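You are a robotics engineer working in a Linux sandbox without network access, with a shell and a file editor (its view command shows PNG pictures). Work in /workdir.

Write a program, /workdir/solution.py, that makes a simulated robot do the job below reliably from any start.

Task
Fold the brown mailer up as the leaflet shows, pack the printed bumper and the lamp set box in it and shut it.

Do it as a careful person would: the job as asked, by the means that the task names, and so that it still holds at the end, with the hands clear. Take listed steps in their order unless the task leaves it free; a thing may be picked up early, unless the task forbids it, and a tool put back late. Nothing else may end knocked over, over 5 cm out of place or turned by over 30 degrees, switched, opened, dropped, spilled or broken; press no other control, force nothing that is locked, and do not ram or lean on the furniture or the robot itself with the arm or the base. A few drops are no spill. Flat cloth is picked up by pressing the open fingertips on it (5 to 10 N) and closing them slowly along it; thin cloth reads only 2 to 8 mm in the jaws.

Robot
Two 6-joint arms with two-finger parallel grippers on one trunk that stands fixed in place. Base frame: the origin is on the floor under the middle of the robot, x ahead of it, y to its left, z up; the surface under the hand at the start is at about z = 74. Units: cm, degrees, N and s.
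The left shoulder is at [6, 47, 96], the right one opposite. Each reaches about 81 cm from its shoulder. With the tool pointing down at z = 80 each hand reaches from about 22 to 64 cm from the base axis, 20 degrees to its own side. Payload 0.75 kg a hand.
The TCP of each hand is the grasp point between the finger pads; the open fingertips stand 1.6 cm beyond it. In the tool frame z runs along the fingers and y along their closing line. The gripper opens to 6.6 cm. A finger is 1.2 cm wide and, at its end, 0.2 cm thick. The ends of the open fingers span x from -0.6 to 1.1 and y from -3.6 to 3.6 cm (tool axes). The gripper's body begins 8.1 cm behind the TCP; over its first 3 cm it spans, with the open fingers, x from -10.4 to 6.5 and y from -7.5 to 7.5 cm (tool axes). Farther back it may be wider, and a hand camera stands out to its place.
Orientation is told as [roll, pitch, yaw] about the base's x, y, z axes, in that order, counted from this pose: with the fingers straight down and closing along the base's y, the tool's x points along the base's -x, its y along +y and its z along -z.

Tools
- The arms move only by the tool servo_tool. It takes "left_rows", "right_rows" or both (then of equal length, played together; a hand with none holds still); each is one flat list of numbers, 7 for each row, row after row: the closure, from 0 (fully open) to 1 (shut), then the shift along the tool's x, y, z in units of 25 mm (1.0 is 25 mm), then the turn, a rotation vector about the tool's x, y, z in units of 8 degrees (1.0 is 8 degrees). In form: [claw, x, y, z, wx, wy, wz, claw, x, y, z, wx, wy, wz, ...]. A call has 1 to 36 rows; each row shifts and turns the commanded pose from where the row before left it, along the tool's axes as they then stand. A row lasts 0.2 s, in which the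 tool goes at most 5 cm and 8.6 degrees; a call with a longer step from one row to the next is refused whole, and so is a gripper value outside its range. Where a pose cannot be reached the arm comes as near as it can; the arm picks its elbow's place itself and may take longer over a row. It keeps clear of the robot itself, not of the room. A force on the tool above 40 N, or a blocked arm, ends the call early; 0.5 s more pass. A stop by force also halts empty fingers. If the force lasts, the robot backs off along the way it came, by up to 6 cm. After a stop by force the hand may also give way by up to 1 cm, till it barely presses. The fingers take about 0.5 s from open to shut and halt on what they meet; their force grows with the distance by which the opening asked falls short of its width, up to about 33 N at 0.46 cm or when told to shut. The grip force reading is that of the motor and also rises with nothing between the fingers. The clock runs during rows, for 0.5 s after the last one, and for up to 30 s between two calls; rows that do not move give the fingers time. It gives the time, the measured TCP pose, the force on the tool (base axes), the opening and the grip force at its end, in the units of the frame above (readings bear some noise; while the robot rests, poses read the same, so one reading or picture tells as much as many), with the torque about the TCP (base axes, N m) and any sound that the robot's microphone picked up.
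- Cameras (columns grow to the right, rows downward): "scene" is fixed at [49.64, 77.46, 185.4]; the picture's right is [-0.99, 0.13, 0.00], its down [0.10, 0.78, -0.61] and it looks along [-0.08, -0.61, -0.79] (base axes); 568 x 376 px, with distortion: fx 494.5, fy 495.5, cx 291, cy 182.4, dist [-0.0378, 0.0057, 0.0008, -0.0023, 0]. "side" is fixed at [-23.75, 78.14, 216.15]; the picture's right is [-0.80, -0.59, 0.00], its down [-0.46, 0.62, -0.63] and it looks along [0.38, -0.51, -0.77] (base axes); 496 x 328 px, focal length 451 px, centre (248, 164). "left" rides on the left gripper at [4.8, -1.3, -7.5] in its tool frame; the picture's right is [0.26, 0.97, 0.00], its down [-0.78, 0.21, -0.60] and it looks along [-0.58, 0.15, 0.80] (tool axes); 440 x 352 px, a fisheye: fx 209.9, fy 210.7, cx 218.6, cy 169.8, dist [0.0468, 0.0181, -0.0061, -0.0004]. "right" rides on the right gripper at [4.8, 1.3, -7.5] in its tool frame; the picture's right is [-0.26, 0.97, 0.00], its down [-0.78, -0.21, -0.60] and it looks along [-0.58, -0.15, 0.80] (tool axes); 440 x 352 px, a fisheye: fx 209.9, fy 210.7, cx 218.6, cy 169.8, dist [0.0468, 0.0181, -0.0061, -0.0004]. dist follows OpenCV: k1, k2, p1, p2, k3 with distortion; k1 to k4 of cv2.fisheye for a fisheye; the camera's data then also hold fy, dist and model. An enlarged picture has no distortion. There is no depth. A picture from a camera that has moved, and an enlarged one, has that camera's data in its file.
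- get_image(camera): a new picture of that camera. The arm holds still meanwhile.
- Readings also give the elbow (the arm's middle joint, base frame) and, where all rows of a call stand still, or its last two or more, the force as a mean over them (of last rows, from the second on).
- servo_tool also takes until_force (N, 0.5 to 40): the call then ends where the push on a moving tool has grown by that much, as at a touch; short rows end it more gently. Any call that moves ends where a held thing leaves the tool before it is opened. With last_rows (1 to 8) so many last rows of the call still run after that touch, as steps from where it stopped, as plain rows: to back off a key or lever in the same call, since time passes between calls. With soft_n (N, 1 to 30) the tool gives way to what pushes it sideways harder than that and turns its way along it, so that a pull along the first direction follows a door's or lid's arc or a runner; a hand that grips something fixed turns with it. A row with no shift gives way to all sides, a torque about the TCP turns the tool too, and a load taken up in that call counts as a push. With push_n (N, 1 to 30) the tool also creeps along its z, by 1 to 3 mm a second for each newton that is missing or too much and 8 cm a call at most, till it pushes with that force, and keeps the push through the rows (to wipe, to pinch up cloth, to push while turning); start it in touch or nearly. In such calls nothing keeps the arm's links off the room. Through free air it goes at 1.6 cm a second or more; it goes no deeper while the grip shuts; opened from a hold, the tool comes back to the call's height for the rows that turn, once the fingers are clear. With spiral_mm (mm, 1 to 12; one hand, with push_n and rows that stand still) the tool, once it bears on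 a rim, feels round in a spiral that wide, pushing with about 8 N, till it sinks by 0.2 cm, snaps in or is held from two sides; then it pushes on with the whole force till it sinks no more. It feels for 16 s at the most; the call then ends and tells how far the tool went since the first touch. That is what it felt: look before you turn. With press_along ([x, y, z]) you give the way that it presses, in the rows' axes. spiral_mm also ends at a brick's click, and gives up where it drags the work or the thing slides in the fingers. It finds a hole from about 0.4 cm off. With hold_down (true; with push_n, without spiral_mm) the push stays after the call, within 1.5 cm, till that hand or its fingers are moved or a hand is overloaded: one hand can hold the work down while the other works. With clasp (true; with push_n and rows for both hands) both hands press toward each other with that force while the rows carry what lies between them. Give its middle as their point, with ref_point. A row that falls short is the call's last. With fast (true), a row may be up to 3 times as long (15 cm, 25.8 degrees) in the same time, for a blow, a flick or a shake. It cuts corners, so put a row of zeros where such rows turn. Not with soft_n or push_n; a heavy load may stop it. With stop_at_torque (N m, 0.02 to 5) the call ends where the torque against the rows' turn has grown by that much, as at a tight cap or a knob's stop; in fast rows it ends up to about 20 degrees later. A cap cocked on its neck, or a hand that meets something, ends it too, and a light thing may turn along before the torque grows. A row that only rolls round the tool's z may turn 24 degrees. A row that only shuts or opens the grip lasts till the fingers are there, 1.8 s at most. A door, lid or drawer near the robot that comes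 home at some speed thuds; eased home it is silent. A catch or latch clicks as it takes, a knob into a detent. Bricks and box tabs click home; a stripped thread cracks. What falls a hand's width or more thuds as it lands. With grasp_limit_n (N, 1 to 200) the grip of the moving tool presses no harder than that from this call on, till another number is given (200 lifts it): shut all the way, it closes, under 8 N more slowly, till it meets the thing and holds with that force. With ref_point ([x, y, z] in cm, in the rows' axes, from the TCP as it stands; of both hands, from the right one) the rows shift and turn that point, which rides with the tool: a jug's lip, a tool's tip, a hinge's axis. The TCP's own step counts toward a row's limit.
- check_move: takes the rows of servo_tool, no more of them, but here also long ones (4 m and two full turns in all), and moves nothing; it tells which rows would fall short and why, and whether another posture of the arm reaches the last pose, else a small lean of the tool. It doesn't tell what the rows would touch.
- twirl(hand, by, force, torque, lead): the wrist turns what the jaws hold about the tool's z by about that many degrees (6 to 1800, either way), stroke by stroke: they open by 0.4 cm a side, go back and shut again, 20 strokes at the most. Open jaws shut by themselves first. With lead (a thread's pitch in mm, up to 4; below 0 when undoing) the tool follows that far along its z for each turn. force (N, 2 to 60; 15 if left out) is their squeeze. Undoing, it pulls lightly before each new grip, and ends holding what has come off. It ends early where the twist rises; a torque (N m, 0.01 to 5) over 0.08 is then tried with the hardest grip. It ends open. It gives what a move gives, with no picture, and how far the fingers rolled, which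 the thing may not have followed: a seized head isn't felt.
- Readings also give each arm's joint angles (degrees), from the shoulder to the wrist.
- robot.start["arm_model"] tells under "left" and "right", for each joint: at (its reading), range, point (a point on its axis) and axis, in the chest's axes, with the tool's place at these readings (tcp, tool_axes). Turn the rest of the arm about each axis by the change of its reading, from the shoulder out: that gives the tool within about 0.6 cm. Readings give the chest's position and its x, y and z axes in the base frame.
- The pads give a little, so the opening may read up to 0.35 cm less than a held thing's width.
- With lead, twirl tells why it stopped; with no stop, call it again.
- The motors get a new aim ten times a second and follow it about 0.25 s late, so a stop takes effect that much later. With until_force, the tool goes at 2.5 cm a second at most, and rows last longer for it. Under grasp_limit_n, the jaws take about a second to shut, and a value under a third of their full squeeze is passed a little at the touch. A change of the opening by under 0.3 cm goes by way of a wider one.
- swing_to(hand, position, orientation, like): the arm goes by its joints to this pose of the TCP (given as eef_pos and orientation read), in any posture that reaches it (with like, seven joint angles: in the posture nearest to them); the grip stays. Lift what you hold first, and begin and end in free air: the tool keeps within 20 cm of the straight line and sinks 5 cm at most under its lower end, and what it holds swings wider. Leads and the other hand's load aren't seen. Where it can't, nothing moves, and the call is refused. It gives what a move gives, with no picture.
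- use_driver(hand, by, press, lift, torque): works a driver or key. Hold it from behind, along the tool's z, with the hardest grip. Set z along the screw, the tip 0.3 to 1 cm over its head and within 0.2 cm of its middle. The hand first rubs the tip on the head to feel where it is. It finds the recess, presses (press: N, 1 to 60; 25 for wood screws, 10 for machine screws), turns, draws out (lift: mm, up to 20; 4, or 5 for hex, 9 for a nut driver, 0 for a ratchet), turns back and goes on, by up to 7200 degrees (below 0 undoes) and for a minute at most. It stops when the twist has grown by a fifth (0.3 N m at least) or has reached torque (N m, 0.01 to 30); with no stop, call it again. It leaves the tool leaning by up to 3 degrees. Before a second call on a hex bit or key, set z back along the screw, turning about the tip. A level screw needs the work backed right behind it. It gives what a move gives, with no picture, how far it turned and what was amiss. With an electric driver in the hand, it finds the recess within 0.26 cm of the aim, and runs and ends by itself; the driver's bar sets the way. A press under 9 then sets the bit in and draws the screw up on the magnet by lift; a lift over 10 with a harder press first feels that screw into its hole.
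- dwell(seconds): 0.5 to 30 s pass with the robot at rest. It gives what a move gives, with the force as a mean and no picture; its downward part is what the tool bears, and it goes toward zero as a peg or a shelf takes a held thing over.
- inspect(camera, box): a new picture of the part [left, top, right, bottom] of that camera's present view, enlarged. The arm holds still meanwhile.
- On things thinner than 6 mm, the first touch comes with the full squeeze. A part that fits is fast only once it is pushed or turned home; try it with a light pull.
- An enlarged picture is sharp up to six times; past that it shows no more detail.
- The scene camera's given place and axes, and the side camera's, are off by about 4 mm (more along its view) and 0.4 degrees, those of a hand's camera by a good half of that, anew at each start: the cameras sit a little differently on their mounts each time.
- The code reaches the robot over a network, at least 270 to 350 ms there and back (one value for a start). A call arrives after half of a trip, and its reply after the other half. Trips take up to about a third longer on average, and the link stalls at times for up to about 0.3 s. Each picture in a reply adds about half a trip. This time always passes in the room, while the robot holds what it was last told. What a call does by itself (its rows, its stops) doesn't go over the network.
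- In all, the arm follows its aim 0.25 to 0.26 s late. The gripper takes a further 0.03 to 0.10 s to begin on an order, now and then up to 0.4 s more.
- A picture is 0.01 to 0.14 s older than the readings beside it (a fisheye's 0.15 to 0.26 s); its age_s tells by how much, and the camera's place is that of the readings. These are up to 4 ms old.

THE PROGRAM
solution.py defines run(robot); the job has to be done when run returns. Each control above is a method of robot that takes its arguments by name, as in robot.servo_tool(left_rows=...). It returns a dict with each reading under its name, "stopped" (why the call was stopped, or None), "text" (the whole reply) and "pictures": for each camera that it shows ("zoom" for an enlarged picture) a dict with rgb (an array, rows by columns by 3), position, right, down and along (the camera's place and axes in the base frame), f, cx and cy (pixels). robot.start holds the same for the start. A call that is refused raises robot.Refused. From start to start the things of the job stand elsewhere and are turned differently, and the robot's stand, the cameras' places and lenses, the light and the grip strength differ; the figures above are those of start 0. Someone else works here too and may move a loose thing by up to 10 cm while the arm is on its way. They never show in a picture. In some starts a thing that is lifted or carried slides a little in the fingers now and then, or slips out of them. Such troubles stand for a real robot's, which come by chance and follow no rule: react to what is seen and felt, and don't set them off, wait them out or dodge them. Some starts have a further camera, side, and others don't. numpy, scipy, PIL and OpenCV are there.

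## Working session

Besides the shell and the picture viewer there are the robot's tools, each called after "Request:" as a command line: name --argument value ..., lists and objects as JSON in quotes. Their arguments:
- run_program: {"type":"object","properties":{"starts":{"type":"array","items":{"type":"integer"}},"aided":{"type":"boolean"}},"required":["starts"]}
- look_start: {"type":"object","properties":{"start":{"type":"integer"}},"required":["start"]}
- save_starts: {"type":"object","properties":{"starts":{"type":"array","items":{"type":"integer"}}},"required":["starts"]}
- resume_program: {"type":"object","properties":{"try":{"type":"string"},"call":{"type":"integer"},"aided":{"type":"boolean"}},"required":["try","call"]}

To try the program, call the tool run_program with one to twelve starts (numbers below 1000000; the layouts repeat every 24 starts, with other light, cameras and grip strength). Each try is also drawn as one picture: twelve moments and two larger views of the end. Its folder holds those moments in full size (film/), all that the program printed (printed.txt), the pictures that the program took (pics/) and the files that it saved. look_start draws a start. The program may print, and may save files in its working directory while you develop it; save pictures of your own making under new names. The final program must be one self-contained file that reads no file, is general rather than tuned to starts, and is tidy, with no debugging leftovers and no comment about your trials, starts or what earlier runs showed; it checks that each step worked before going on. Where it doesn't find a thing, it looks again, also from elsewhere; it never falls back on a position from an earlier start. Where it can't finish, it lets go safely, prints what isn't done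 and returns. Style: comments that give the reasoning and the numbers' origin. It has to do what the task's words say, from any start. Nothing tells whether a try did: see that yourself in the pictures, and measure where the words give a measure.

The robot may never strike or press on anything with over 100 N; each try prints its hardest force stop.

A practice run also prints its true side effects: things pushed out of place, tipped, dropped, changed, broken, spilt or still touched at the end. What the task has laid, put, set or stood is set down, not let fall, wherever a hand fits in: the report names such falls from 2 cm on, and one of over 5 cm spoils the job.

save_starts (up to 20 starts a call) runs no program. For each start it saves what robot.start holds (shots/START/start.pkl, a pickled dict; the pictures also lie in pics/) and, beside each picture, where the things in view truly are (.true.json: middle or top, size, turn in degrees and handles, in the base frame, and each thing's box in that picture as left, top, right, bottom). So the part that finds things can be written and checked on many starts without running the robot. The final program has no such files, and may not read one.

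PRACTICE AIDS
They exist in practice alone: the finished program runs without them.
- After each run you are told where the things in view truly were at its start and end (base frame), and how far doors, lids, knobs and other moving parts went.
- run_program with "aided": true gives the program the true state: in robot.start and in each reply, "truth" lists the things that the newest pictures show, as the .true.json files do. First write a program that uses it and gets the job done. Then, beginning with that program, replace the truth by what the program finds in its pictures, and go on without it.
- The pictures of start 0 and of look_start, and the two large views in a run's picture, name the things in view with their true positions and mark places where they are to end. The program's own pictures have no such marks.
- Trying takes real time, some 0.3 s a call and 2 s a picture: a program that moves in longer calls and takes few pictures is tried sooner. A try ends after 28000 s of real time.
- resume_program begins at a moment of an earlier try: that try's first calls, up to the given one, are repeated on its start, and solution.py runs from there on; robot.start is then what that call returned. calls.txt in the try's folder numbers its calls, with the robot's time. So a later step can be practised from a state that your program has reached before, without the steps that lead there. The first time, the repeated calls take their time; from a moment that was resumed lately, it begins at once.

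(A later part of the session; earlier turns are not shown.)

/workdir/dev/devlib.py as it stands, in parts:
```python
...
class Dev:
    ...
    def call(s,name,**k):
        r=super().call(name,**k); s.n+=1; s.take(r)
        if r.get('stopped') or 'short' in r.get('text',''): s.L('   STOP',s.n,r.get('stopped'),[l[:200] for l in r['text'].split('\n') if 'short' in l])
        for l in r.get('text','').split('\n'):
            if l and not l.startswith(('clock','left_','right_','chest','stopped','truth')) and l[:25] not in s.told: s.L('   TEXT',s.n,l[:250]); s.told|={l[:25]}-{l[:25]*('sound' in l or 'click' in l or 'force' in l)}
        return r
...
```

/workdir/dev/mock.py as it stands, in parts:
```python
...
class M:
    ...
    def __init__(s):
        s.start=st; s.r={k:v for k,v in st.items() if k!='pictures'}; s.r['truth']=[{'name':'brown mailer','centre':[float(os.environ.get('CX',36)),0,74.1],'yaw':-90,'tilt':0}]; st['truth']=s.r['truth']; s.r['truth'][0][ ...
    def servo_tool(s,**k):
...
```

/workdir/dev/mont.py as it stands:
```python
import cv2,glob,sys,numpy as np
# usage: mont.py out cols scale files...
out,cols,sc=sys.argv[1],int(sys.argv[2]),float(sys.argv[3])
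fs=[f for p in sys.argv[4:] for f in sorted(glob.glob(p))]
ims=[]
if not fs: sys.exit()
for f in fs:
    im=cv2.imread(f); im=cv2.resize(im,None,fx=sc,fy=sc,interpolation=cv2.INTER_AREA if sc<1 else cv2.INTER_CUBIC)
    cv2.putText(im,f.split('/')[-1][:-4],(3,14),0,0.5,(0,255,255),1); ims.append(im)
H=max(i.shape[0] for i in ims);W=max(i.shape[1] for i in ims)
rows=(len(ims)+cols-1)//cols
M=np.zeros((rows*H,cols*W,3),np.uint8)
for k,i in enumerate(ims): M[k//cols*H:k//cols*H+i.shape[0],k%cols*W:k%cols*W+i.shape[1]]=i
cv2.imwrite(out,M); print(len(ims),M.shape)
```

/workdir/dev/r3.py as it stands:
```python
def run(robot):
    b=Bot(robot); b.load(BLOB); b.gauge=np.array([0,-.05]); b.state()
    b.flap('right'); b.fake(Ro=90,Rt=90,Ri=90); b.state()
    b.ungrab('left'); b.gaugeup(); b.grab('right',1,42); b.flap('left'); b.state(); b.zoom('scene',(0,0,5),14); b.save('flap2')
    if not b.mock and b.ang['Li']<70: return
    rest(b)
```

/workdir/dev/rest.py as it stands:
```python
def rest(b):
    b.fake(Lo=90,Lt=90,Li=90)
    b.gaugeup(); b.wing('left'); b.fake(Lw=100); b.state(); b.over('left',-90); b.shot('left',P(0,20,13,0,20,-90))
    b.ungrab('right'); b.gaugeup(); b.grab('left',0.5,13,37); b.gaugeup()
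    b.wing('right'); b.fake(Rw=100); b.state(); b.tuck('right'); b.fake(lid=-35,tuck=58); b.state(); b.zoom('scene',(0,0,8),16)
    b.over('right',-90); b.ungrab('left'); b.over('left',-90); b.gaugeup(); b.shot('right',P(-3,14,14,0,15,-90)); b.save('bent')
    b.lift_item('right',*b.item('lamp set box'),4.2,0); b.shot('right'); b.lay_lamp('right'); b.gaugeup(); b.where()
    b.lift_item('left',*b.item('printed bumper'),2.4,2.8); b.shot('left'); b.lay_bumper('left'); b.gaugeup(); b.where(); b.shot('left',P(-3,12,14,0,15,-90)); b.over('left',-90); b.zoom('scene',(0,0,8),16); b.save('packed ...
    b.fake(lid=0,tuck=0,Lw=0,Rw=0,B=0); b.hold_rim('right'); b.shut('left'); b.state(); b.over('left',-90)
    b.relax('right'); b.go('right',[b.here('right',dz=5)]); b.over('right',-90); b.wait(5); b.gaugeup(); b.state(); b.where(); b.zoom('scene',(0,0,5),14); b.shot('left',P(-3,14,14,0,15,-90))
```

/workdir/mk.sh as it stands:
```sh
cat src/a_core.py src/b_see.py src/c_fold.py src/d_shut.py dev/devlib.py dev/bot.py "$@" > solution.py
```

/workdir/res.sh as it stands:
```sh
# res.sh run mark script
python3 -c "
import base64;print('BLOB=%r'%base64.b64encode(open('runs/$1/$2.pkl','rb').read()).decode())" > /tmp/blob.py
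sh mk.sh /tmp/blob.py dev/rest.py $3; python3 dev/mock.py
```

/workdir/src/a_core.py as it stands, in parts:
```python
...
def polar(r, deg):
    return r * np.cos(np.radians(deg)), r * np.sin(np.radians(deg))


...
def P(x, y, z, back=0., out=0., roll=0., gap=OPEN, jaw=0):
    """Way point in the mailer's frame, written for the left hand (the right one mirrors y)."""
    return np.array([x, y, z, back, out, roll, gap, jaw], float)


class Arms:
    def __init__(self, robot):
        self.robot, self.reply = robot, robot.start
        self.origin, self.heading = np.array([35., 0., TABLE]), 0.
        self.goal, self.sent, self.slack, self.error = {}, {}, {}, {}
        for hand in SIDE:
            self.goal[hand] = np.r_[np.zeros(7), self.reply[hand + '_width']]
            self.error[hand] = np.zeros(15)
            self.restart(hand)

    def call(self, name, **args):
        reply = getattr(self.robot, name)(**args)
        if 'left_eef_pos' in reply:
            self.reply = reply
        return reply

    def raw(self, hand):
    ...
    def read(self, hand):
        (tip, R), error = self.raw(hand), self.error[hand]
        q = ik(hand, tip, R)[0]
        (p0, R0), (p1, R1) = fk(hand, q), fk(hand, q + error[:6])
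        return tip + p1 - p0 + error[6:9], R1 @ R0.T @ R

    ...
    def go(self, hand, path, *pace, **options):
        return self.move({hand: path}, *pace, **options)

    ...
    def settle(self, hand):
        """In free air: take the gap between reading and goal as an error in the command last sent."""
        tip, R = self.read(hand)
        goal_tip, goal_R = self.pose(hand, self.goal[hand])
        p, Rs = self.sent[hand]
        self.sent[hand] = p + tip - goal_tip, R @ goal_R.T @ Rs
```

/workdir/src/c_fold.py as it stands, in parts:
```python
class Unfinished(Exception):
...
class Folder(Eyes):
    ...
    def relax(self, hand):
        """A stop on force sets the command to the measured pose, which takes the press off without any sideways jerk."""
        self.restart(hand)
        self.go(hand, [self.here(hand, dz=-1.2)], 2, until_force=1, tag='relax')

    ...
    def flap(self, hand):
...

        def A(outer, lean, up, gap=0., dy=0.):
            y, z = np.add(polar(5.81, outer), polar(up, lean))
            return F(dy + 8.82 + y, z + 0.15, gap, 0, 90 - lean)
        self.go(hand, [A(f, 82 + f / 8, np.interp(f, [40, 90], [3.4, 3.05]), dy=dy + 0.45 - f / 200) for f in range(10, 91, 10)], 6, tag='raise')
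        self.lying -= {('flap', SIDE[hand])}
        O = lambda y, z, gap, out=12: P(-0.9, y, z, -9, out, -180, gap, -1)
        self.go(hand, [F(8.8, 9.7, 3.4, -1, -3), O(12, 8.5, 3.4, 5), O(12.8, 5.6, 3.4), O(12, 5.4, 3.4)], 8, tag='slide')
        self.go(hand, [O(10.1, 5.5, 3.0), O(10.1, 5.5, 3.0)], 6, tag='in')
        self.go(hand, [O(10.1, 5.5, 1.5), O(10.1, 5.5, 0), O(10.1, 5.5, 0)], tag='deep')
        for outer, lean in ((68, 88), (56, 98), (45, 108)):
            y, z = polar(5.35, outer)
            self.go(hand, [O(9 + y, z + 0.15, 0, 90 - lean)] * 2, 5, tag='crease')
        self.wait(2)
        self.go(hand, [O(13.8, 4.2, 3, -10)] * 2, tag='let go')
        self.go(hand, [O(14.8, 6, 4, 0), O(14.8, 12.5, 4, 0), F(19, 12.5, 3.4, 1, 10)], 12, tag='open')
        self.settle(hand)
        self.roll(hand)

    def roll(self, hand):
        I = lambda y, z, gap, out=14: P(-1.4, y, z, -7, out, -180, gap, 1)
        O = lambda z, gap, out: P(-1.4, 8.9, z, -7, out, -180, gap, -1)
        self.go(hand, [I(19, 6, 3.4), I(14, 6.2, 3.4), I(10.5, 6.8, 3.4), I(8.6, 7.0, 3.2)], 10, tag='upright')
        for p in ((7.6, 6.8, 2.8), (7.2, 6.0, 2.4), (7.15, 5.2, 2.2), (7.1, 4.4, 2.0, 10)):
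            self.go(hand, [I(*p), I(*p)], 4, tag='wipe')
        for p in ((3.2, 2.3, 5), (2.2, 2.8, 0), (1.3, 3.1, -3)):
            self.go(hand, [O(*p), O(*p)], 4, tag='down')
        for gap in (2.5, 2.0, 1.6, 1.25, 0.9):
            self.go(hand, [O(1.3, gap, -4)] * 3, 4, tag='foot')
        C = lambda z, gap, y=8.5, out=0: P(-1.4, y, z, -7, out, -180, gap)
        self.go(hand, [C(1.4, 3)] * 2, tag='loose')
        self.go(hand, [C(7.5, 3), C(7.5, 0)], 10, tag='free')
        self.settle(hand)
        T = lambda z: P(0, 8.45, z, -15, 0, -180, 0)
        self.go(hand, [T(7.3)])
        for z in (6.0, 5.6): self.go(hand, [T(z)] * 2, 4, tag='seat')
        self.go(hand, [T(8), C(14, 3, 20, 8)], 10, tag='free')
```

```bash
cd /workdir; d=$(ls -d runs/* | tail -1); echo $d; grep -vE "seek|touch|STOP.*held thing" $d/log.txt | sed -E 's/!!.*//' | cut -c1-130 | awk '/STATE/{n++} n>=2 || /heard/' | head -150
```

```text
runs/063_start54
   STATE B86 F88 Lbe100 Lfe100 Rbe90 Rfe90 Ri108 Ro90 Rt69 Rw1 (array([42.1, -0.8, 74.2]), 1.0, 0)
   STOP 42 stopped in row 1 (left hand): the force on the tool changed by as much as was asked; the commanded pose now lies on the
   TEXT 42 left joints allow a turn about the tool's z of: [280.0, -70.0]
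42 relax |l -5.0,3.9,2.8 e0.0,0.0,0.0 F-3,3,-1 w0.17 |box 0.2,-0.3 0
43 ungrab |l -5.4,3.9,9.6 e-0.1,-0.0,-0.2 F0,0,-8 w3.98 |box 0.2,-0.3 0
48 grab |r -5.1,-1.2,2.9 e0.1,-0.2,-0.3 F-8,-6,5 w0.18 |box 0.1,-0.1 0 F90 Ri107
49 carry |r -5.2,-1.2,3.0 e0.0,-0.2,-0.3 F11,10,-10 w0.18 |box 0.0,-0.2 0
50 pressed |r -4.7,-0.4,3.0 e0.5,0.6,-0.3 F-11,-13,22 w0.18 |box 0.6,0.6 -1 t1
53 look l ok q0.65 n22 m-0.7,-0.9,-0.2 r0.3,0.2,0.0 |box 0.2,-0.2 -1.7
59 lift |l -3.1,14.5,5.1 e0.0,0.1,0.1 F-1,2,-8 w6.58 |box 0.0,-0.0 0 t1 Li41 Lo7 Lt12
60 off |l -2.9,17.6,0.6 e-0.1,-0.2,-0.0 F-9,8,4 w6.58 |box 0.0,-0.0 0 t1 Li18 Lo-0 Lt1
61 under |l -2.8,14.3,3.4 e0.0,-0.0,-0.1 F-5,7,-3 w6.59 |box 0.1,-0.0 0 t1 Li41 Lo6 Lt11
   edge dy 0.0
62 pinch |l -2.8,15.4,3.4 e0.0,-0.2,-0.0 F12,-10,-2 w0.17 |box 0.1,-0.0 0 t1 Li54 Lo10 Lt16
63 raise |l -2.8,9.0,8.7 e0.0,0.3,-0.3 F-10,14,1 w0.17 |box -0.0,0.1 1 t1 Li5 Lo87 Lt1
64 slide |l -1.0,10.4,5.6 e-0.0,0.1,-0.1 F-9,9,4 w3.39 |box 0.1,0.2 0 t1 Li25 Lo60 Lt7
65 in |l -0.9,8.8,5.6 e0.0,0.1,-0.2 F-10,11,3 w2.98 |box 0.1,0.2 0 t1 Lo77
66 deep |l -1.0,10.1,5.2 e-0.1,0.0,-0.3 F12,-12,-2 w0.23 |box 0.1,0.2 0 t1 Li8 Lt-1
67 crease |l -1.2,10.1,5.4 e-0.3,-0.9,0.3 F-8,5,2 w0.27 |box -0.0,0.3 1 t2 Lt7
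68 crease |l -1.1,10.7,5.3 e-0.2,-1.3,0.7 F-7,4,6 w0.48 |box -0.0,0.3 1 t1 Li15 Lo73 Lt17 
69 crease |l -1.1,11.4,5.0 e-0.2,-1.4,1.1 F-10,6,10 w0.69 |box -0.0,0.3 1 t1 Lo65 Lt37 
71 let go |l -1.0,12.2,3.7 e-0.1,-0.1,-0.3 F11,-14,-6 w3.01 |box 0.1,0.4 1 t1 Li24 Lo48 Lt20 
72 open |l -2.9,20.5,12.4 e-0.1,-0.2,0.2 F12,-8,-3 w3.36 |box 0.1,0.4 1 t1
73 upright |l -1.2,10.5,6.4 e0.2,0.3,-0.2 F-10,13,6 w3.21 |box 0.1,0.3 1 t1 Lfe105 Lo91 Lt25
74 wipe |l -1.0,9.8,6.3 e0.4,0.8,-0.2 F-12,18,10 w2.66 |box 0.2,0.3 0 t1 Lbe112 Lfe124 Lt55
75 wipe |l -0.9,8.1,5.8 e0.4,-0.3,0.1 F-0,2,6 w2.44 |box 0.2,0.3 0 t1 Lbe100 Lfe106 Li38 Lt69
76 wipe |l -0.9,8.0,5.4 e0.0,0.0,0.0 F0,1,1 w2.59 |box 0.2,0.3 0 t1 Lfe103 Li46 Lt72
77 wipe |l -1.0,8.2,4.5 e0.3,0.1,0.3 F-8,12,5 w1.94 |box 0.2,0.3 0 t1 Lbe91 Lfe92 Li51 Lt94
78 down |l -1.1,8.0,3.5 e0.3,0.2,0.2 F-4,8,6 w2.29 |box 0.2,0.3 0 t1 Li56 Lt96
79 down |l -1.3,7.7,2.3 e0.1,0.2,0.1 F-7,10,6 w3.10 |box 0.2,0.3 0 t1 Lbe89 Lo89
80 down |l -1.2,7.6,1.2 e0.2,0.3,0.0 F-2,2,4 w3.12 |box 0.4,0.1 0 t1 Lfe90 Li69 Lt89 
81 foot |l -1.2,7.9,1.2 e0.0,0.0,0.0 F-3,2,-0 w2.50 |box 0.5,-0.0 -1 t1 Li84 Lt80
82 foot |l -1.2,8.0,1.2 e0.2,0.1,-0.0 F10,-13,-6 w2.29 |box 0.6,-0.0 -1 t1 F86 Li91 Lt76
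83 foot |l -1.3,8.3,1.2 e0.0,0.0,0.0 F-6,7,0 w1.83 |box 0.6,-0.0 -1 t1 Li103 Lt71
84 foot |l -1.4,8.4,1.2 e0.0,0.0,0.0 F-8,11,1 w1.27 |box 0.6,-0.0 -1 t1 Li106
85 foot |l -1.4,8.5,1.3 e0.0,0.0,0.0 F-3,3,2 w0.96 |box 0.6,-0.0 -1 t1 Li110 Lt70
86 loose |l -1.4,8.7,1.2 e0.0,0.2,-0.2 F12,-13,-7 w2.98 |box 0.6,-0.0 -1 t1 Li103 Lt76
87 free |l -1.2,8.4,7.6 e0.2,-0.1,0.1 F-1,1,-7 w0.03 |box 0.6,-0.0 -1 t1
   TEXT 89 heard: click
89 seat |l -0.3,8.5,6.4 e-0.3,0.0,0.4 F-2,1,12 w0.03 |box 0.6,-0.0 -1 t1 Lbe91 Li98 Lt82
90 seat |l -0.2,8.4,6.2 e-0.2,-0.0,0.6 F-3,2,18 w0.03 |box 0.6,-0.0 -1 t1 Li93 Lt87
91 free |l -1.7,20.1,14.0 e-0.3,0.1,-0.0 F11,-8,-4 w3.00 |box 0.6,-0.0 -1 t1
   STATE B85 F86 Lbe91 Lfe89 Li92 Lo90 Lt87 Rbe89 Rfe89 Ri106 Ro90 Rt71 Rw1 (array([41.8,  0.6, 74.2]), -3.0, 1)
   TEXT 93 3.11 times; it has an f, cx and cy of its own
MARK flap2 93
98 sweep |l 6.7,10.8,9.4 e0.4,0.3,-0.2 F16,-2,-8 w4.35 |box -0.1,0.1 0 t1 Lbe89 Lw23
99 sweep |l 5.6,8.2,9.4 e0.7,0.5,-0.2 F17,-2,-7 w4.69 |box -0.0,0.1 0 t1 Lw87 lid4
100 sweep |l 5.6,5.7,9.4 e0.5,0.2,-0.2 F-13,7,6 w1.21 |box 0.0,0.0 0 t1 Lw158 lid-2
101 clamp |l 5.7,5.5,9.4 e0.3,0.1,-0.3 F-15,6,4 w0.46 |box 0.0,0.0 0 t1 Lw172 lid1
103 free |l 4.2,16.0,13.1 e0.1,0.0,0.0 F14,-3,-8 w3.00 |box 0.0,0.0 0 t1 Lw100
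   STATE B86 F86 Lbe89 Lfe89 Li92 Lo90 Lt87 Lw100 Rbe89 Rfe89 Ri106 Ro90 Rt71 Rw1 lid1 (array([41.8,  0.6, 74.3]), -3.0, 1)
   STOP 107 stopped in row 1 (right hand): the force on the tool changed by as much as was asked; the commanded pose now lies on t
107 relax |r -5.4,-0.9,3.0 e0.0,0.0,0.0 F-1,1,1 w0.20 |box -0.0,0.1 0 t1 lid-2 
108 ungrab |r -5.9,-0.9,9.9 e-0.2,0.0,-0.1 F0,-1,-10 w4.00 |box 0.0,-0.1 1
113 grab |l -5.0,0.6,2.7 e0.2,0.1,-0.5 F-4,6,3 w0.17 |box 0.1,0.0 0 F88
114 carry |l -5.0,0.7,2.7 e0.2,0.2,-0.6 F10,-14,-6 w0.16 |box 0.1,0.0 0
115 pressed |l -4.6,-0.1,2.7 e0.6,-0.6,-0.6 F-9,15,20 w0.16 |box 0.5,-0.6 0
117  |r -4.0,-19.9,14.1 e-0.0,0.1,0.1 F10,7,-4 w0.00 |box 0.1,-0.1 0 Ri63 Ro52
119  |r 9.3,-10.7,9.6 e0.2,-0.1,-0.1 F-12,-5,6 w0.00 |box 0.1,-0.1 0 Rt53
120 sweep |r 6.7,-10.8,9.4 e0.4,-0.4,-0.2 F16,2,-10 w4.36 |box 0.1,-0.2 0 t1 B91 Rw13
121 sweep |r 6.0,-8.8,9.5 e1.1,-1.1,-0.1 F13,-5,-7 w4.64 |box 0.1,-0.2 0 t4 F91 Rt55 Rw33
122 sweep |r 6.0,-6.2,9.6 e0.9,-0.7,-0.1 F-9,-12,7 w1.44 |box 0.1,-0.1 1 t3 Rw23 lid6
123 clamp |r 5.7,-5.7,9.5 e0.3,-0.3,-0.2 F-12,-6,5 w0.00 |box 0.2,-0.1 1 t3 Rw21 lid2
125 free |r 4.2,-16.2,13.0 e0.1,-0.2,0.0 F12,4,-9 w2.97 |box -0.4,-1.4 -6 t4 Lw97 Rw13 
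   STATE B91 F91 Lbe90 Lfe90 Li93 Lo90 Lt87 Lw97 Rbe88 Rfe89 Ri64 Ro51 Rt55 Rw13 lid2 (array([37.1, -2. , 74.5]), -6.0, 4)
128 tuck |r 5.7,-4.2,17.3 e-0.1,0.3,-0.2 F1,1,5 w0.22 |box -0.2,-1.2 -4 B88 F88 lid-2
129 bend |r 5.9,-4.0,17.4 e0.1,0.5,-0.0 F-3,-1,2 w0.21 |box -0.1,-1.2 -3 t1 B83 lid2 tuck16
130 bend |r 6.9,-4.0,17.1 e-0.3,0.5,0.1 F-1,3,6 w0.19 |box 0.0,-1.1 -3 lid-3 tuck32
131 bend |r 9.6,-4.0,16.1 e-0.2,0.5,0.3 F-7,-4,6 w0.19 |box 0.0,-1.1 -3 lid-19 tuck52
132 bend |r 12.1,-4.0,14.3 e-0.0,0.5,0.6 F1,3,9 w0.21 |box 0.1,-1.1 -2 lid-36 tuck72
133 bend |r 13.6,-4.1,12.4 e0.2,0.4,0.8 F4,3,10 w0.21 |box 0.1,-1.1 -2 lid-51 tuck89
134 bend |r 14.5,-4.1,10.7 e0.4,0.4,0.9 F5,4,8 w0.21 |box 0.1,-1.1 -2 lid-62 tuck101
136 let go |r 11.2,-4.4,15.1 e0.1,0.1,0.0 F5,4,-6 w2.99 |box 0.1,-1.1 -2 lid-32 tuck58
137 free |r 0.2,-14.7,22.3 e0.2,0.3,0.3 F12,12,1 w2.99 |box 0.1,-1.1 -2
   STATE B83 F88 Lbe89 Lfe89 Li93 Lo90 Lt86 Lw97 Rbe88 Rfe89 Ri63 Ro51 Rt55 Rw13 lid-32 tuck58 (array([37.6, -1.7, 74.2]), -2.0, 0
   TEXT 138 2.68 times; it has an f, cx and cy of its own
   STOP 140 stopped in row 1 (left hand): the force on the tool changed by as much as was asked; the commanded pose now lies on th
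140 relax |l -5.0,-0.4,2.6 e0.0,0.0,0.0 F2,-3,1 w0.17 |box 0.1,-1.1 -2
141 ungrab |l -5.3,-0.4,9.4 e-0.0,0.0,-0.2 F-0,0,-7 w4.07 |box 0.1,-1.1 -2
MARK bent 146
148 down |r -3.3,-25.3,0.4 e0.1,-0.3,-0.3 F2,3,6 w6.59 |box 0.0,0.0 0
149 grip |r -3.3,-25.4,0.3 e0.0,-0.3,-0.4 F-4,-3,4 w4.00 |box 0.0,0.0 0
150 up |r -3.0,-25.3,8.8 e0.3,-0.3,-0.2 F0,0,-10 w4.00 |box 0.0,0.0 0
153 lower |r 0.3,-2.1,1.0 e0.1,0.4,-0.0 F-12,-16,4 w4.00 |box 0.0,0.0 0
154 open |r 0.4,-2.1,1.0 e0.2,0.4,-0.1 F-0,-0,-0 w4.81 |box 0.0,0.0 0
155 push |r 2.2,-2.4,1.6 e0.1,0.1,-0.2 F11,18,-8 w4.61 |box 0.0,0.0 0
156 out |r -3.1,-19.6,12.4 e-0.1,0.4,0.4 F11,9,-3 w4.61 |box 0.0,0.0 0
   ITEM printed bumper [-4.9 39.   0.8] 144 0
   ITEM lamp set box [ 2.1 -1.7  1.2] -85 0
159 down |l -7.2,40.7,0.4 e-0.1,0.1,-0.3 F1,-2,6 w5.00 |box 0.0,0.0 0
160 grip |l -7.3,40.7,0.3 e-0.1,0.1,-0.4 F-1,0,5 w2.27 |box 0.0,0.0 0
161 up |l -7.1,40.8,9.0 e0.0,0.2,-0.0 F-0,0,-10 w2.27 |box 0.0,0.0 0
164 lower |l -1.9,2.7,1.3 e0.0,-0.3,0.1 F-10,13,3 w2.27 |box 0.0,0.0 0
165 open |l -1.8,2.7,1.2 e0.1,-0.3,0.1 F-12,16,4 w2.99 |box 0.0,0.0 0
166 out |l -2.9,19.7,12.2 e0.1,-0.3,0.2 F11,-9,-3 w2.99 |box 0.0,0.0 0
   ITEM printed bumper [-2.   0.   1.1] 89 0
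   ITEM lamp set box [ 2.1 -1.7  1.2] -85 0
   TEXT 171 2.72 times; it has an f, cx and cy of its own
MARK packed 171
175 rim |r 0.1,-7.9,6.3 e0.1,0.5,-0.1 F-12,-6,20 w6.57 |box 0.1,0.0 0 Rbe102 Ro56
177 behind |l 14.7,1.8,14.2 e0.1,-0.2,-0.1 F-22,12,5 w5.81 |box 0.1,0.0 0 B85 Rbe106 
178 cap |l 11.1,2.0,15.0 e0.2,0.0,-0.6 F13,-5,-6 w5.81 |box 0.1,0.0 0 Rfe91 lid-17
179 cap |l 7.8,1.9,15.7 e0.1,-0.1,-0.2 F16,-7,-5 w5.81 |box 0.1,0.0 0 Rw8 lid-5 tuck67
180 cap |l 4.6,2.0,15.3 e0.2,-0.0,0.0 F19,-10,-4 w5.83 |box 0.1,0.0 0 Rw-3 lid3 tuck77
181 cap |l 2.4,2.0,14.4 e0.7,0.0,0.6 F16,-7,-1 w5.83 |box 0.1,0.0 0 Rbe107 Rw-29 lid18
182 cap |l 0.9,2.0,12.7 e0.6,-0.0,0.6 F11,-7,-2 w5.62 |box 0.1,0.0 0 Rfe94 Rw-45 lid30 tuck90
183 cap |l 0.1,1.9,11.2 e0.4,-0.1,0.8 F10,-8,-1 w5.65 |box 0.1,0.0 0 Rbe109 Ro58 Rw-52 lid40 tuck100
184 cap |l -0.3,1.8,9.8 e0.3,-0.2,0.7 F4,-5,-3 w5.77 |box 0.1,0.0 0 lid48 tuck108
185 cap |l -0.6,1.7,8.9 e0.3,-0.3,0.8 F8,-6,-4 w6.02 |box 0.1,0.0 0 Rbe107 Rw-55 lid52 tuck113
186 cap |l -0.8,1.7,8.4 e0.0,0.0,0.0 F-3,1,0 w5.85 |box 0.1,0.0 0 Rbe105 Rfe95 Rw-57 lid54 tuck115
187 enter |l -0.9,1.6,8.5 e0.6,-0.4,1.3 F-8,8,13 w5.85 |box 0.1,0.0 0
188 push |l -1.2,1.7,8.3 e1.0,-0.3,1.2 F10,-10,-1 w6.63 |box 0.1,0.1 1 lid56 tuck105
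189 push |l -1.3,1.8,8.5 e1.0,-0.2,1.5 F-6,5,12 w6.63 |box -0.0,0.1 1 Rbe103 Ri66 Rt53 lid58 tuck101
190 push |l -1.3,1.8,8.6 e1.1,-0.2,1.8 F-6,9,14 w6.63 |box -0.0,0.1 1 tuck98
191 push |l -1.2,1.7,8.8 e1.2,-0.3,2.1 F-7,9,16 w6.63 |box -0.0,0.1 1 tuck96
192 off |l -1.9,2.0,10.9 e0.4,0.0,0.4 F2,-3,-8 w6.63 |box -0.0,0.1 1 Rw-52 lid46 tuck73
193  |l -3.1,-0.3,8.8 e0.2,-0.3,1.3 F-0,1,14 w0.00 |box 0.1,0.2 2 B89 Rbe100 Rfe93 Ri86 Ro60 Rt34 Rw-58 lid75 tuck66
194 home |l -3.1,-0.3,8.2 e0.2,-0.3,1.6 F-2,5,21 w0.00 |box 0.1,0.2 2 Ri100 Ro62 Rt20 lid78
195 home |l -3.0,-0.4,8.1 e0.3,-0.4,2.0 F-3,7,23 w0.00 |box 0.1,0.2 2 Ri102 Rt18
196 home |l -3.0,-0.5,8.0 e0.3,-0.5,2.3 F-5,9,26 w0.00 |box 0.1,0.1 2 Rfe94 lid80
197 home |l -2.9,-0.6,7.9 e0.4,-0.6,2.6 F-6,11,28 w0.00 |box 0.1,0.1 2 Ri104 Rt16 Rw-60
198 off |l -3.2,0.1,11.7 e0.1,0.1,-0.3 F0,-1,-8 w0.00 |box 0.1,0.1 2 Ri72 Ro59 Rt48 Rw-48 lid56
   STATE B88 F89 Lbe89 Lfe89 Li93 Lo90 Lt86 Lw97 Rbe100 Rfe96 Ri72 Ro59 Rt48 Rw-48 lid56 tuck65 (array([37.7, -1.6, 74.1]), 0.0, 0
199  |l -3.7,19.9,14.2 e0.3,-0.1,0.2 F11,-10,-3 w0.00 |box 0.1,0.2 2 Rw-46 lid50
   STOP 200 stopped in row 1 (right hand): the force on the tool changed by as much as was asked; the commanded pose now lies on t
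200 relax |r 0.9,-7.9,6.3 e0.0,0.0,0.0 F-1,0,0 w6.60 |box 0.1,0.2 2 Rbe103 Rfe98 lid48 
201  |r 0.8,-8.1,11.2 e-0.1,-0.2,-0.1 F-0,-0,-9 w6.60 |box 1.2,1.1 10 Rbe96 Ri68 Ro54 Rw-38 lid42
202  |r -4.1,-20.2,14.1 e-0.1,-0.2,0.1 F12,9,-2 w0.00 |box 1.2,1.1 10 Rw-34
   STATE B88 F89 Lbe89 Lfe89 Li93 Lo90 Lt86 Lw97 Rbe96 Rfe97 Ri68 Ro54 Rt48 Rw-34 lid42 tuck66 (array([38.8, -0.6, 74.1]), 8.0, 0)
   ITEM printed bumper [-1.9  0.1  1.1] 89 0
   ITEM lamp set box [ 2.1 -1.6  1.2] -86 0
   TEXT 205 3.13 times; it has an f, cx and cy of its own
```

```bash
cd /workdir; d=runs/063_start54; grep -vE "seek|touch|STOP.*held thing" $d/log.txt | sed -E 's/!!.*//' | cut -c1-130 | sed -n 9,42p; ls $d; python3 dev/mont.py /tmp/m.png 3 1 "$d/z*.png" "$d/s*.jpg"
```

```text
12 pinch |r -2.6,-15.4,3.4 e0.2,0.1,0.0 F13,11,-1 w0.22 |box -0.0,-0.0 0 Ri60 Ro8 Rt13
13 raise |r -2.7,-8.9,8.9 e0.1,-0.4,-0.1 F-13,-16,2 w0.22 |box -0.0,-0.2 -1 Ri7 Ro87 Rt0
14 slide |r -0.6,-10.7,5.8 e0.3,-0.4,0.0 F-9,-11,2 w3.40 |box -0.0,-0.2 -1 Ri30 Ro57 Rt6
15 in |r -0.8,-8.9,5.5 e0.2,-0.3,-0.3 F-12,-12,3 w2.96 |box -0.0,-0.2 -1 Ro75
16 deep |r -0.7,-10.1,5.4 e0.2,0.0,-0.1 F12,12,0 w0.22 |box -0.0,-0.2 -1 Ri7 Ro76 Rt1
17 crease |r -0.9,-10.5,5.5 e0.0,0.5,0.4 F-11,-9,4 w0.24 |box -0.0,-0.2 -1 t1 Ro73 Rt14
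18 crease |r -0.7,-11.4,5.0 e0.2,0.6,0.5 F-12,-11,8 w0.34 |box -0.0,-0.2 -1 Ro62 Rt36
19 crease |r -0.7,-12.7,4.3 e0.2,0.1,0.3 F-14,-15,7 w0.37 |box -0.0,-0.2 -1 Ri3 Ro47 Rt65 
21 let go |r -0.7,-12.5,3.6 e0.2,-0.1,-0.4 F13,15,-6 w2.99 |box 0.1,-0.3 0 Ri20 Ro41 Rt35
22 open |r -2.7,-20.7,12.3 e0.1,0.0,0.1 F13,8,-3 w3.38 |box 0.1,-0.3 0
23 upright |r -1.3,-10.3,6.4 e0.0,-0.2,-0.2 F-10,-11,4 w3.15 |box 0.1,-0.3 -1 Ri31 Ro79 Rt51
24 wipe |r -1.3,-9.1,6.4 e0.0,-0.2,-0.0 F-10,-12,3 w2.76 |box 0.1,-0.3 -1 Ro87 Rt49
25 wipe |r -1.3,-8.3,5.8 e0.1,0.1,0.1 F-11,-11,7 w2.43 |box 0.1,-0.3 -1 Ri38 Ro91 Rt66
26 wipe |r -1.2,-7.9,5.2 e0.1,0.3,0.3 F-6,-7,8 w2.20 |box 0.1,-0.3 -1 Ri43 Rt78
27 wipe |r -1.3,-8.1,4.3 e0.1,-0.0,0.1 F-9,-9,6 w2.06 |box 0.1,-0.3 -1 Rbe89 Rfe89 Ri50 Ro88 Rt94
28 down |r -1.2,-7.9,3.4 e0.2,-0.1,0.1 F-12,-13,6 w2.15 |box 0.1,-0.3 -1 Rbe92 Ri57 Ro90 Rt97
29 down |r -1.3,-7.6,2.1 e0.1,-0.1,-0.1 F-10,-13,5 w2.80 |box 0.1,-0.3 -1 Rbe89
30 down |r -1.4,-7.5,1.1 e0.0,-0.2,-0.1 F-11,-15,5 w3.17 |box 0.1,-0.3 -1 Ri60
31 foot |r -1.3,-7.8,1.1 e0.0,0.0,0.0 F-1,1,0 w3.81 |box 0.1,-0.3 0 Ri69 Ro88 Rt89
32 foot |r -1.3,-8.2,1.1 e0.0,0.0,0.0 F-9,-10,0 w2.04 |box 0.2,-0.3 0 Ri98 Rt74
33 foot |r -1.2,-8.3,1.2 e0.0,0.0,0.0 F-2,-1,-1 w1.56 |box 0.3,-0.2 0 Ri105 Rt70
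34 foot |r -1.2,-8.4,1.2 e0.0,0.0,0.0 F0,-0,-1 w1.51 |box 0.3,-0.3 0 Ri109
35 foot |r -1.6,-8.5,1.1 e-0.2,-0.1,-0.1 F15,15,-0 w0.98 |box 0.2,-0.3 0 Ro90 Rt72
36 loose |r -1.5,-8.7,1.1 e-0.1,-0.2,-0.3 F13,15,-8 w2.95 |box 0.2,-0.3 0 Rt70
37 free |r -1.4,-8.7,7.3 e0.0,-0.2,-0.2 F-1,-1,-8 w0.02 |box 0.2,-0.3 0
39 seat |r -0.2,-8.4,6.4 e-0.2,0.1,0.4 F-1,-2,8 w0.02 |box 0.2,-0.3 0
40 seat |r -0.1,-8.3,6.4 e-0.1,0.2,0.8 F-1,-1,13 w0.02 |box 0.2,-0.3 0
41 free |r -1.5,-19.6,14.1 e-0.1,0.4,0.1 F12,9,-4 w2.98 |box 0.2,-0.3 0
   STATE B86 F88 Lbe100 Lfe100 Rbe90 Rfe90 Ri108 Ro90 Rt69 Rw1 (array([42.1, -0.8, 74.2]), 1.0, 0)
   STOP 42 stopped in row 1 (left hand): the force on the tool changed by as much as was asked; the commanded pose now lies on the
   TEXT 42 left joints allow a turn about the tool's z of: [280.0, -70.0]
42 relax |l -5.0,3.9,2.8 e0.0,0.0,0.0 F-3,3,-1 w0.17 |box 0.2,-0.3 0
43 ungrab |l -5.4,3.9,9.6 e-0.1,-0.0,-0.2 F0,0,-8 w3.98 |box 0.2,-0.3 0
48 grab |r -5.1,-1.2,2.9 e0.1,-0.2,-0.3 F-8,-6,5 w0.18 |box 0.1,-0.1 0 F90 Ri107
bent.pkl
calls.txt
film
film.png
flap2.pkl
l003.jpg
l053.jpg
log.txt
look003.pkl
look053.pkl
look106.pkl
look146.pkl
look151.pkl
look162.pkl
look169.pkl
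look207.pkl
packed.pkl
pics
printed.txt
s106.jpg
s146.jpg
s151.jpg
s162.jpg
s169.jpg
s207.jpg
solution.py
z093.png
z138.png
z171.png
z205.png
10 (1508, 1704, 3)
```

View /tmp/m.png

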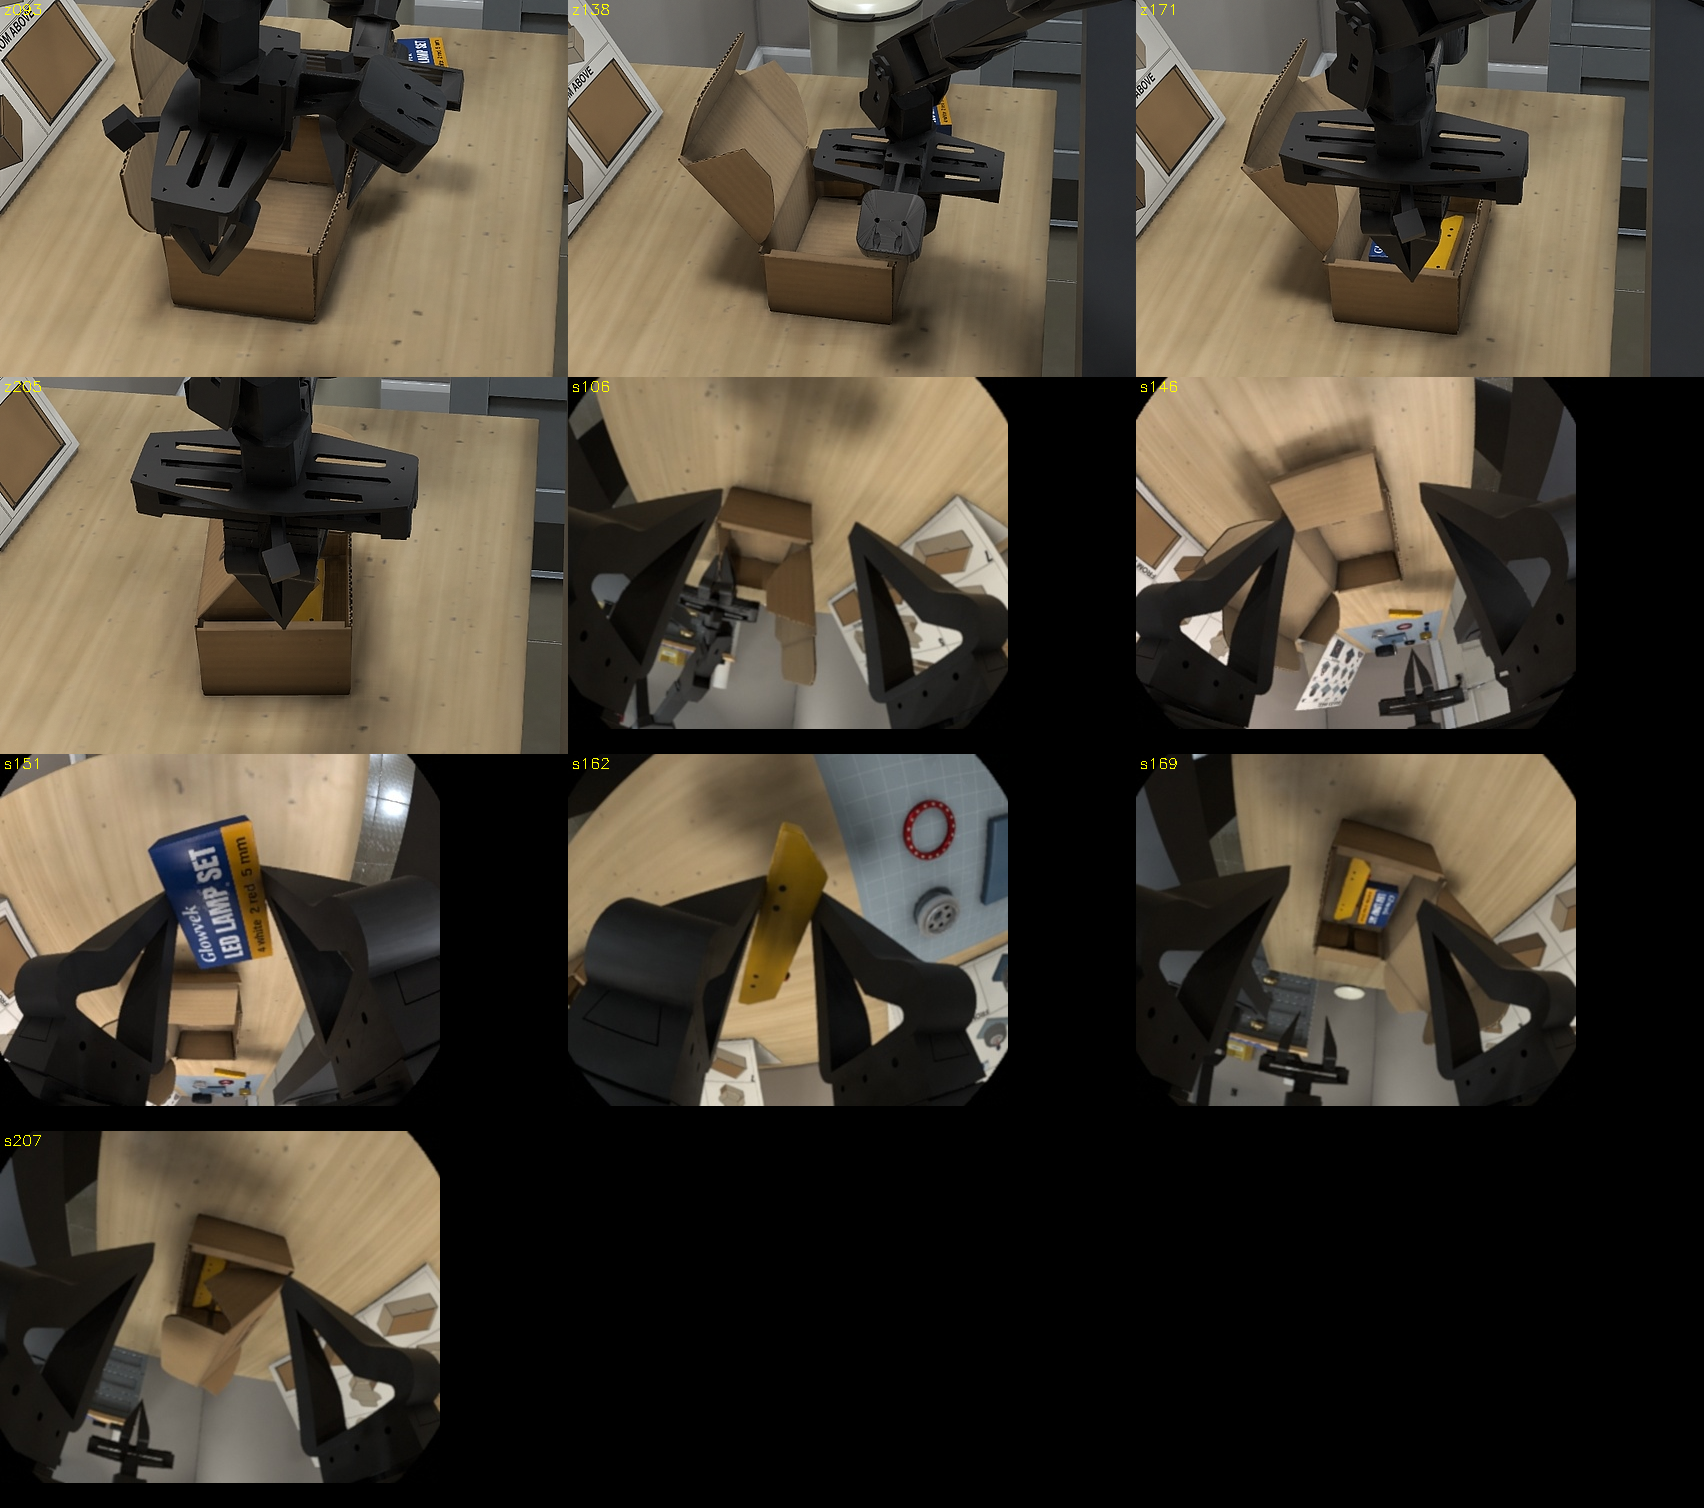

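```bash
cd /workdir
python3 - <<'E'
s=open('src/c_fold.py').read()
a=s.index("    def roll(self")
s=s[:a]+'''    def roll(self, hand):
        I = lambda y, z, gap, out=14: P(-1.4, y, z, -7, out, -180, gap, 1)
        O = lambda z, gap, out, y=8.9: P(-1.4, y, z, -7, out, -180, gap, -1)
        C = lambda z, gap, y=8.5, out=0: P(-1.4, y, z, -7, out, -180, gap)
        T = lambda z: P(0, 8.35, z, -15, 0, -180, 0)
        self.clicks = 0
        self.go(hand, [I(19, 6, 3.4), I(14, 6.2, 3.4), I(10.5, 6.8, 3.4), I(8.6, 7.0, 3.2)], 10, tag='upright')
        for attempt in range(4):
            for p in ((7.6, 6.8, 2.8), (7.2, 6.0, 2.4), (7.15, 5.2, 2.2), (7.1, 4.4, 2.0, 10)):
                self.go(hand, [I(*p), I(*p)], 4, tag='wipe')
            for p in ((3.2, 2.3, 5), (2.4, 2.7, 2), (1.8, 2.9, 0)):
                self.go(hand, [O(*p), O(*p)], 4, tag='down')
            for gap in (2.5, 2.0, 1.6, 1.2, 0.8, 0.8):
                self.go(hand, [O(1.8, gap, 2)] * 3, 4, tag='foot')
            self.go(hand, [O(1.3, 0.75, -2), O(0.7, 0.75, -6), O(0.7, 0.75, -6)], 3, tag='drag')
            self.go(hand, [C(1.2, 3, out=-4)] * 2, tag='loose')
            self.go(hand, [C(7.5, 3), C(7.5, 0)], 10, tag='free')
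            self.settle(hand)
            self.go(hand, [T(7.3)])
            for z in (6.0, 5.6):
                self.go(hand, [T(z)] * 2, 4, tag='seat')
            self.go(hand, [T(8), C(9, 3, 16, 12)], 10, tag='free')
            if self.clicks:
                return
            self.go(hand, [O(7, 6, 18, 15.5), O(3.8, 6, 18, 14.5), O(4.4, 5, 18, 11), O(5.2, 3.4, 18, 9.3)], 6, tag='again')
        raise Unfinished(f'the {hand} side wall has not clicked home')
'''
s=s.replace("O(10.1, 5.5,","O(10.1, 5.8,").replace("y, z = polar(5.35, outer)","y, z = polar(5.55, outer)")
open('src/c_fold.py','w').write(s)
s=open('src/a_core.py').read()
s=s.replace("            self.reply = reply\n","            self.reply = reply\n        self.clicks += 'click' in reply['text']\n")
s=s.replace("        self.robot, self.reply = robot, robot.start\n","        self.robot, self.reply, self.clicks = robot, robot.start, 0\n")
open('src/a_core.py','w').write(s)
s=open('dev/mock.py').read()
s=s.replace("s.r['text']=''","s.r['text']='click'")
open('dev/mock.py','w').write(s)
s=open('dev/devlib.py').read()
s=s.replace("'sound' in l or 'click' in l","'heard' in l or 'click' in l and not s.mock")
open('dev/devlib.py','w').write(s)
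E
sed -i "s/b.shot('left',P(-3,14,14,0,15,-90))$/b.shot('left',P(-3,14,14,0,15,-90)); b.over('left',-90)/" dev/rest.py
CX=41 sh res.sh 060_start54 ears dev/r3.py | head -8
```

```text
75 down   HH 2.2 rail/cam@0/2
95 sweep   lrail~Lw 0.7@3/4
96 clamp   lrail~Lw 0.7@0/3
98 free   lrail~Lw 0.7@0/10
101 relax   rrail~Ro 0.7@2/3
102 ungrab   rrail~Ro 0.7@0/6
114 sweep   rrail~Rw 0.7@3/4
115 clamp   rrail~Rw 0.6@0/3
```

Request:
resume_program --try "060_start54" --call 161 --aided true

```text
start 54: the program ran to its end; ended at 772 s after 212 calls; force stops 2, the hardest at 40 N; side effects: lamp set box was let fall 3 cm into its place; picture: runs/064_start54/film.png
truly, at the start (base frame, cm): brown mailer middle [37.9, 1.3, 74.1], turned -96.0 degrees; printed bumper middle [34.1, 37.4, 74.8], turned 142.0 degrees; brown mailer inside top [38.3, 1.2, 74.3], turned -96.0 degrees; lamp set box middle [33.4, -26.6, 74.9], turned -78.0 degrees; brown mailer right outer wall middle [36.7, -10.4, 74.1], turned to -0.0 degrees (shut 90.0, open 0.0); brown mailer right wall top middle [36.3, -13.6, 74.1], turned to -0.0 degrees (shut 90.0, open 0.0); brown mailer right front ear middle [28.9, -8.6, 74.1], turned to -0.0 degrees (shut 90.0, open 0.0); brown mailer right inner wall middle [36.0, -16.7, 74.1], turned to -0.0 degrees (shut 90.0, open 0.0); brown mailer left inner wall middle [39.7, 19.3, 74.1], turned to -0.0 degrees (shut 90.0, open 0.0); brown mailer left wall top middle [39.4, 16.2, 74.1], turned to -0.0 degrees (shut 90.0, open 0.0); brown mailer right back ear middle [44.6, -10.2, 74.1], turned to 0.0 degrees (shut 90.0, open 0.0); brown mailer left outer wall middle [39.1, 13.0, 74.1], turned to -0.0 degrees (shut 90.0, open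 0.0); brown mailer left front ear middle [31.1, 12.8, 74.1], turned to -0.0 degrees (shut 90.0, open 0.0); brown mailer front wall middle [29.9, 2.1, 74.1], turned to 0.0 degrees (shut 90.0, open 0.0); brown mailer left back ear middle [46.9, 11.2, 74.1], turned to 0.0 degrees (shut 90.0, open 0.0); brown mailer back wall middle [45.9, 0.5, 74.1], turned to -0.0 degrees (shut 90.0, open 0.0)
truly, at the end (base frame, cm): brown mailer middle [27.1, -3.7, 74.1], turned -62.0 degrees; printed bumper middle [22.6, -4.1, 75.5], turned 118.0 degrees; brown mailer inside top [27.5, -3.6, 74.3], turned -62.0 degrees; lamp set box middle [30.2, -4.8, 75.2], turned -62.0 degrees; brown mailer right lid wing middle [35.4, -10.4, 84.9], turned to 5.1 degrees (shut 90.0, open 0.0); brown mailer right wall top middle [31.1, -11.3, 80.0], turned to 88.6 degrees (shut 90.0, open 0.0); brown mailer left lid wing middle [25.6, 3.8, 84.6], turned to 99.6 degrees (shut 90.0, open 0.0); brown mailer left wall top middle [23.1, 3.8, 80.0], turned to 89.9 degrees (shut 90.0, open 0.0); brown mailer right front ear middle [28.3, -12.8, 77.1], turned to 89.6 degrees (shut 90.0, open 0.0); brown mailer right outer wall middle [31.3, -11.5, 77.1], turned to 89.5 degrees (shut 90.0, open 0.0); brown mailer right inner wall middle [31.0, -10.9, 77.1], turned to 90.7 degrees (shut 90.0, open 0.0); brown mailer left front ear middle [20.3, 2.2, 77.1], turned to 89.7 degrees (shut 90.0, open 0.0); brown mailer left outer wall middle [22.9, 4.1, 77.1], turned to 89.5 degrees (shut 90.0, open 0.0); brown mailer tuck flap middle [30.9, -1.7, 92.3], turned to -23.7 degrees (shut 90.0, open 0.0); brown mailer lid middle [30.9, -1.7, 84.9], turned to 6.8 degrees (shut 90.0, open 0.0); brown mailer front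 wall middle [22.3, -6.3, 77.0], turned to 83.7 degrees (shut 90.0, open 0.0)
truly, parts that move: brown mailer right outer wall turns from 90 (shut) to 0 (open) degrees: -0 at the start, -0 to 90.7 on the way, 89.5 at the end; brown mailer right wall top turns from 90 (shut) to 0 (open) degrees: -0 at the start, -1.4 to 97.5 on the way, 88.6 at the end; brown mailer right front ear turns from 90 (shut) to 0 (open) degrees: -0 at the start, -0 to 100.1 on the way, 89.6 at the end; brown mailer right inner wall turns from 90 (shut) to 0 (open) degrees: -0 at the start, -0 to 108.7 on the way, 90.7 at the end; brown mailer left inner wall turns from 90 (shut) to 0 (open) degrees: -0 at the start, -0 to 100.1 on the way, 89.4 at the end; brown mailer left wall top turns from 90 (shut) to 0 (open) degrees: -0 at the start, -2.2 to 97 on the way, 89.9 at the end; brown mailer right back ear turns from 90 (shut) to 0 (open) degrees: 0 at the start, 0 to 100.2 on the way, 89.5 at the end; brown mailer left outer wall turns from 90 (shut) to 0 (open) degrees: -0 at the start, -0.2 to 90.9 on the way, 89.5 at the end
```

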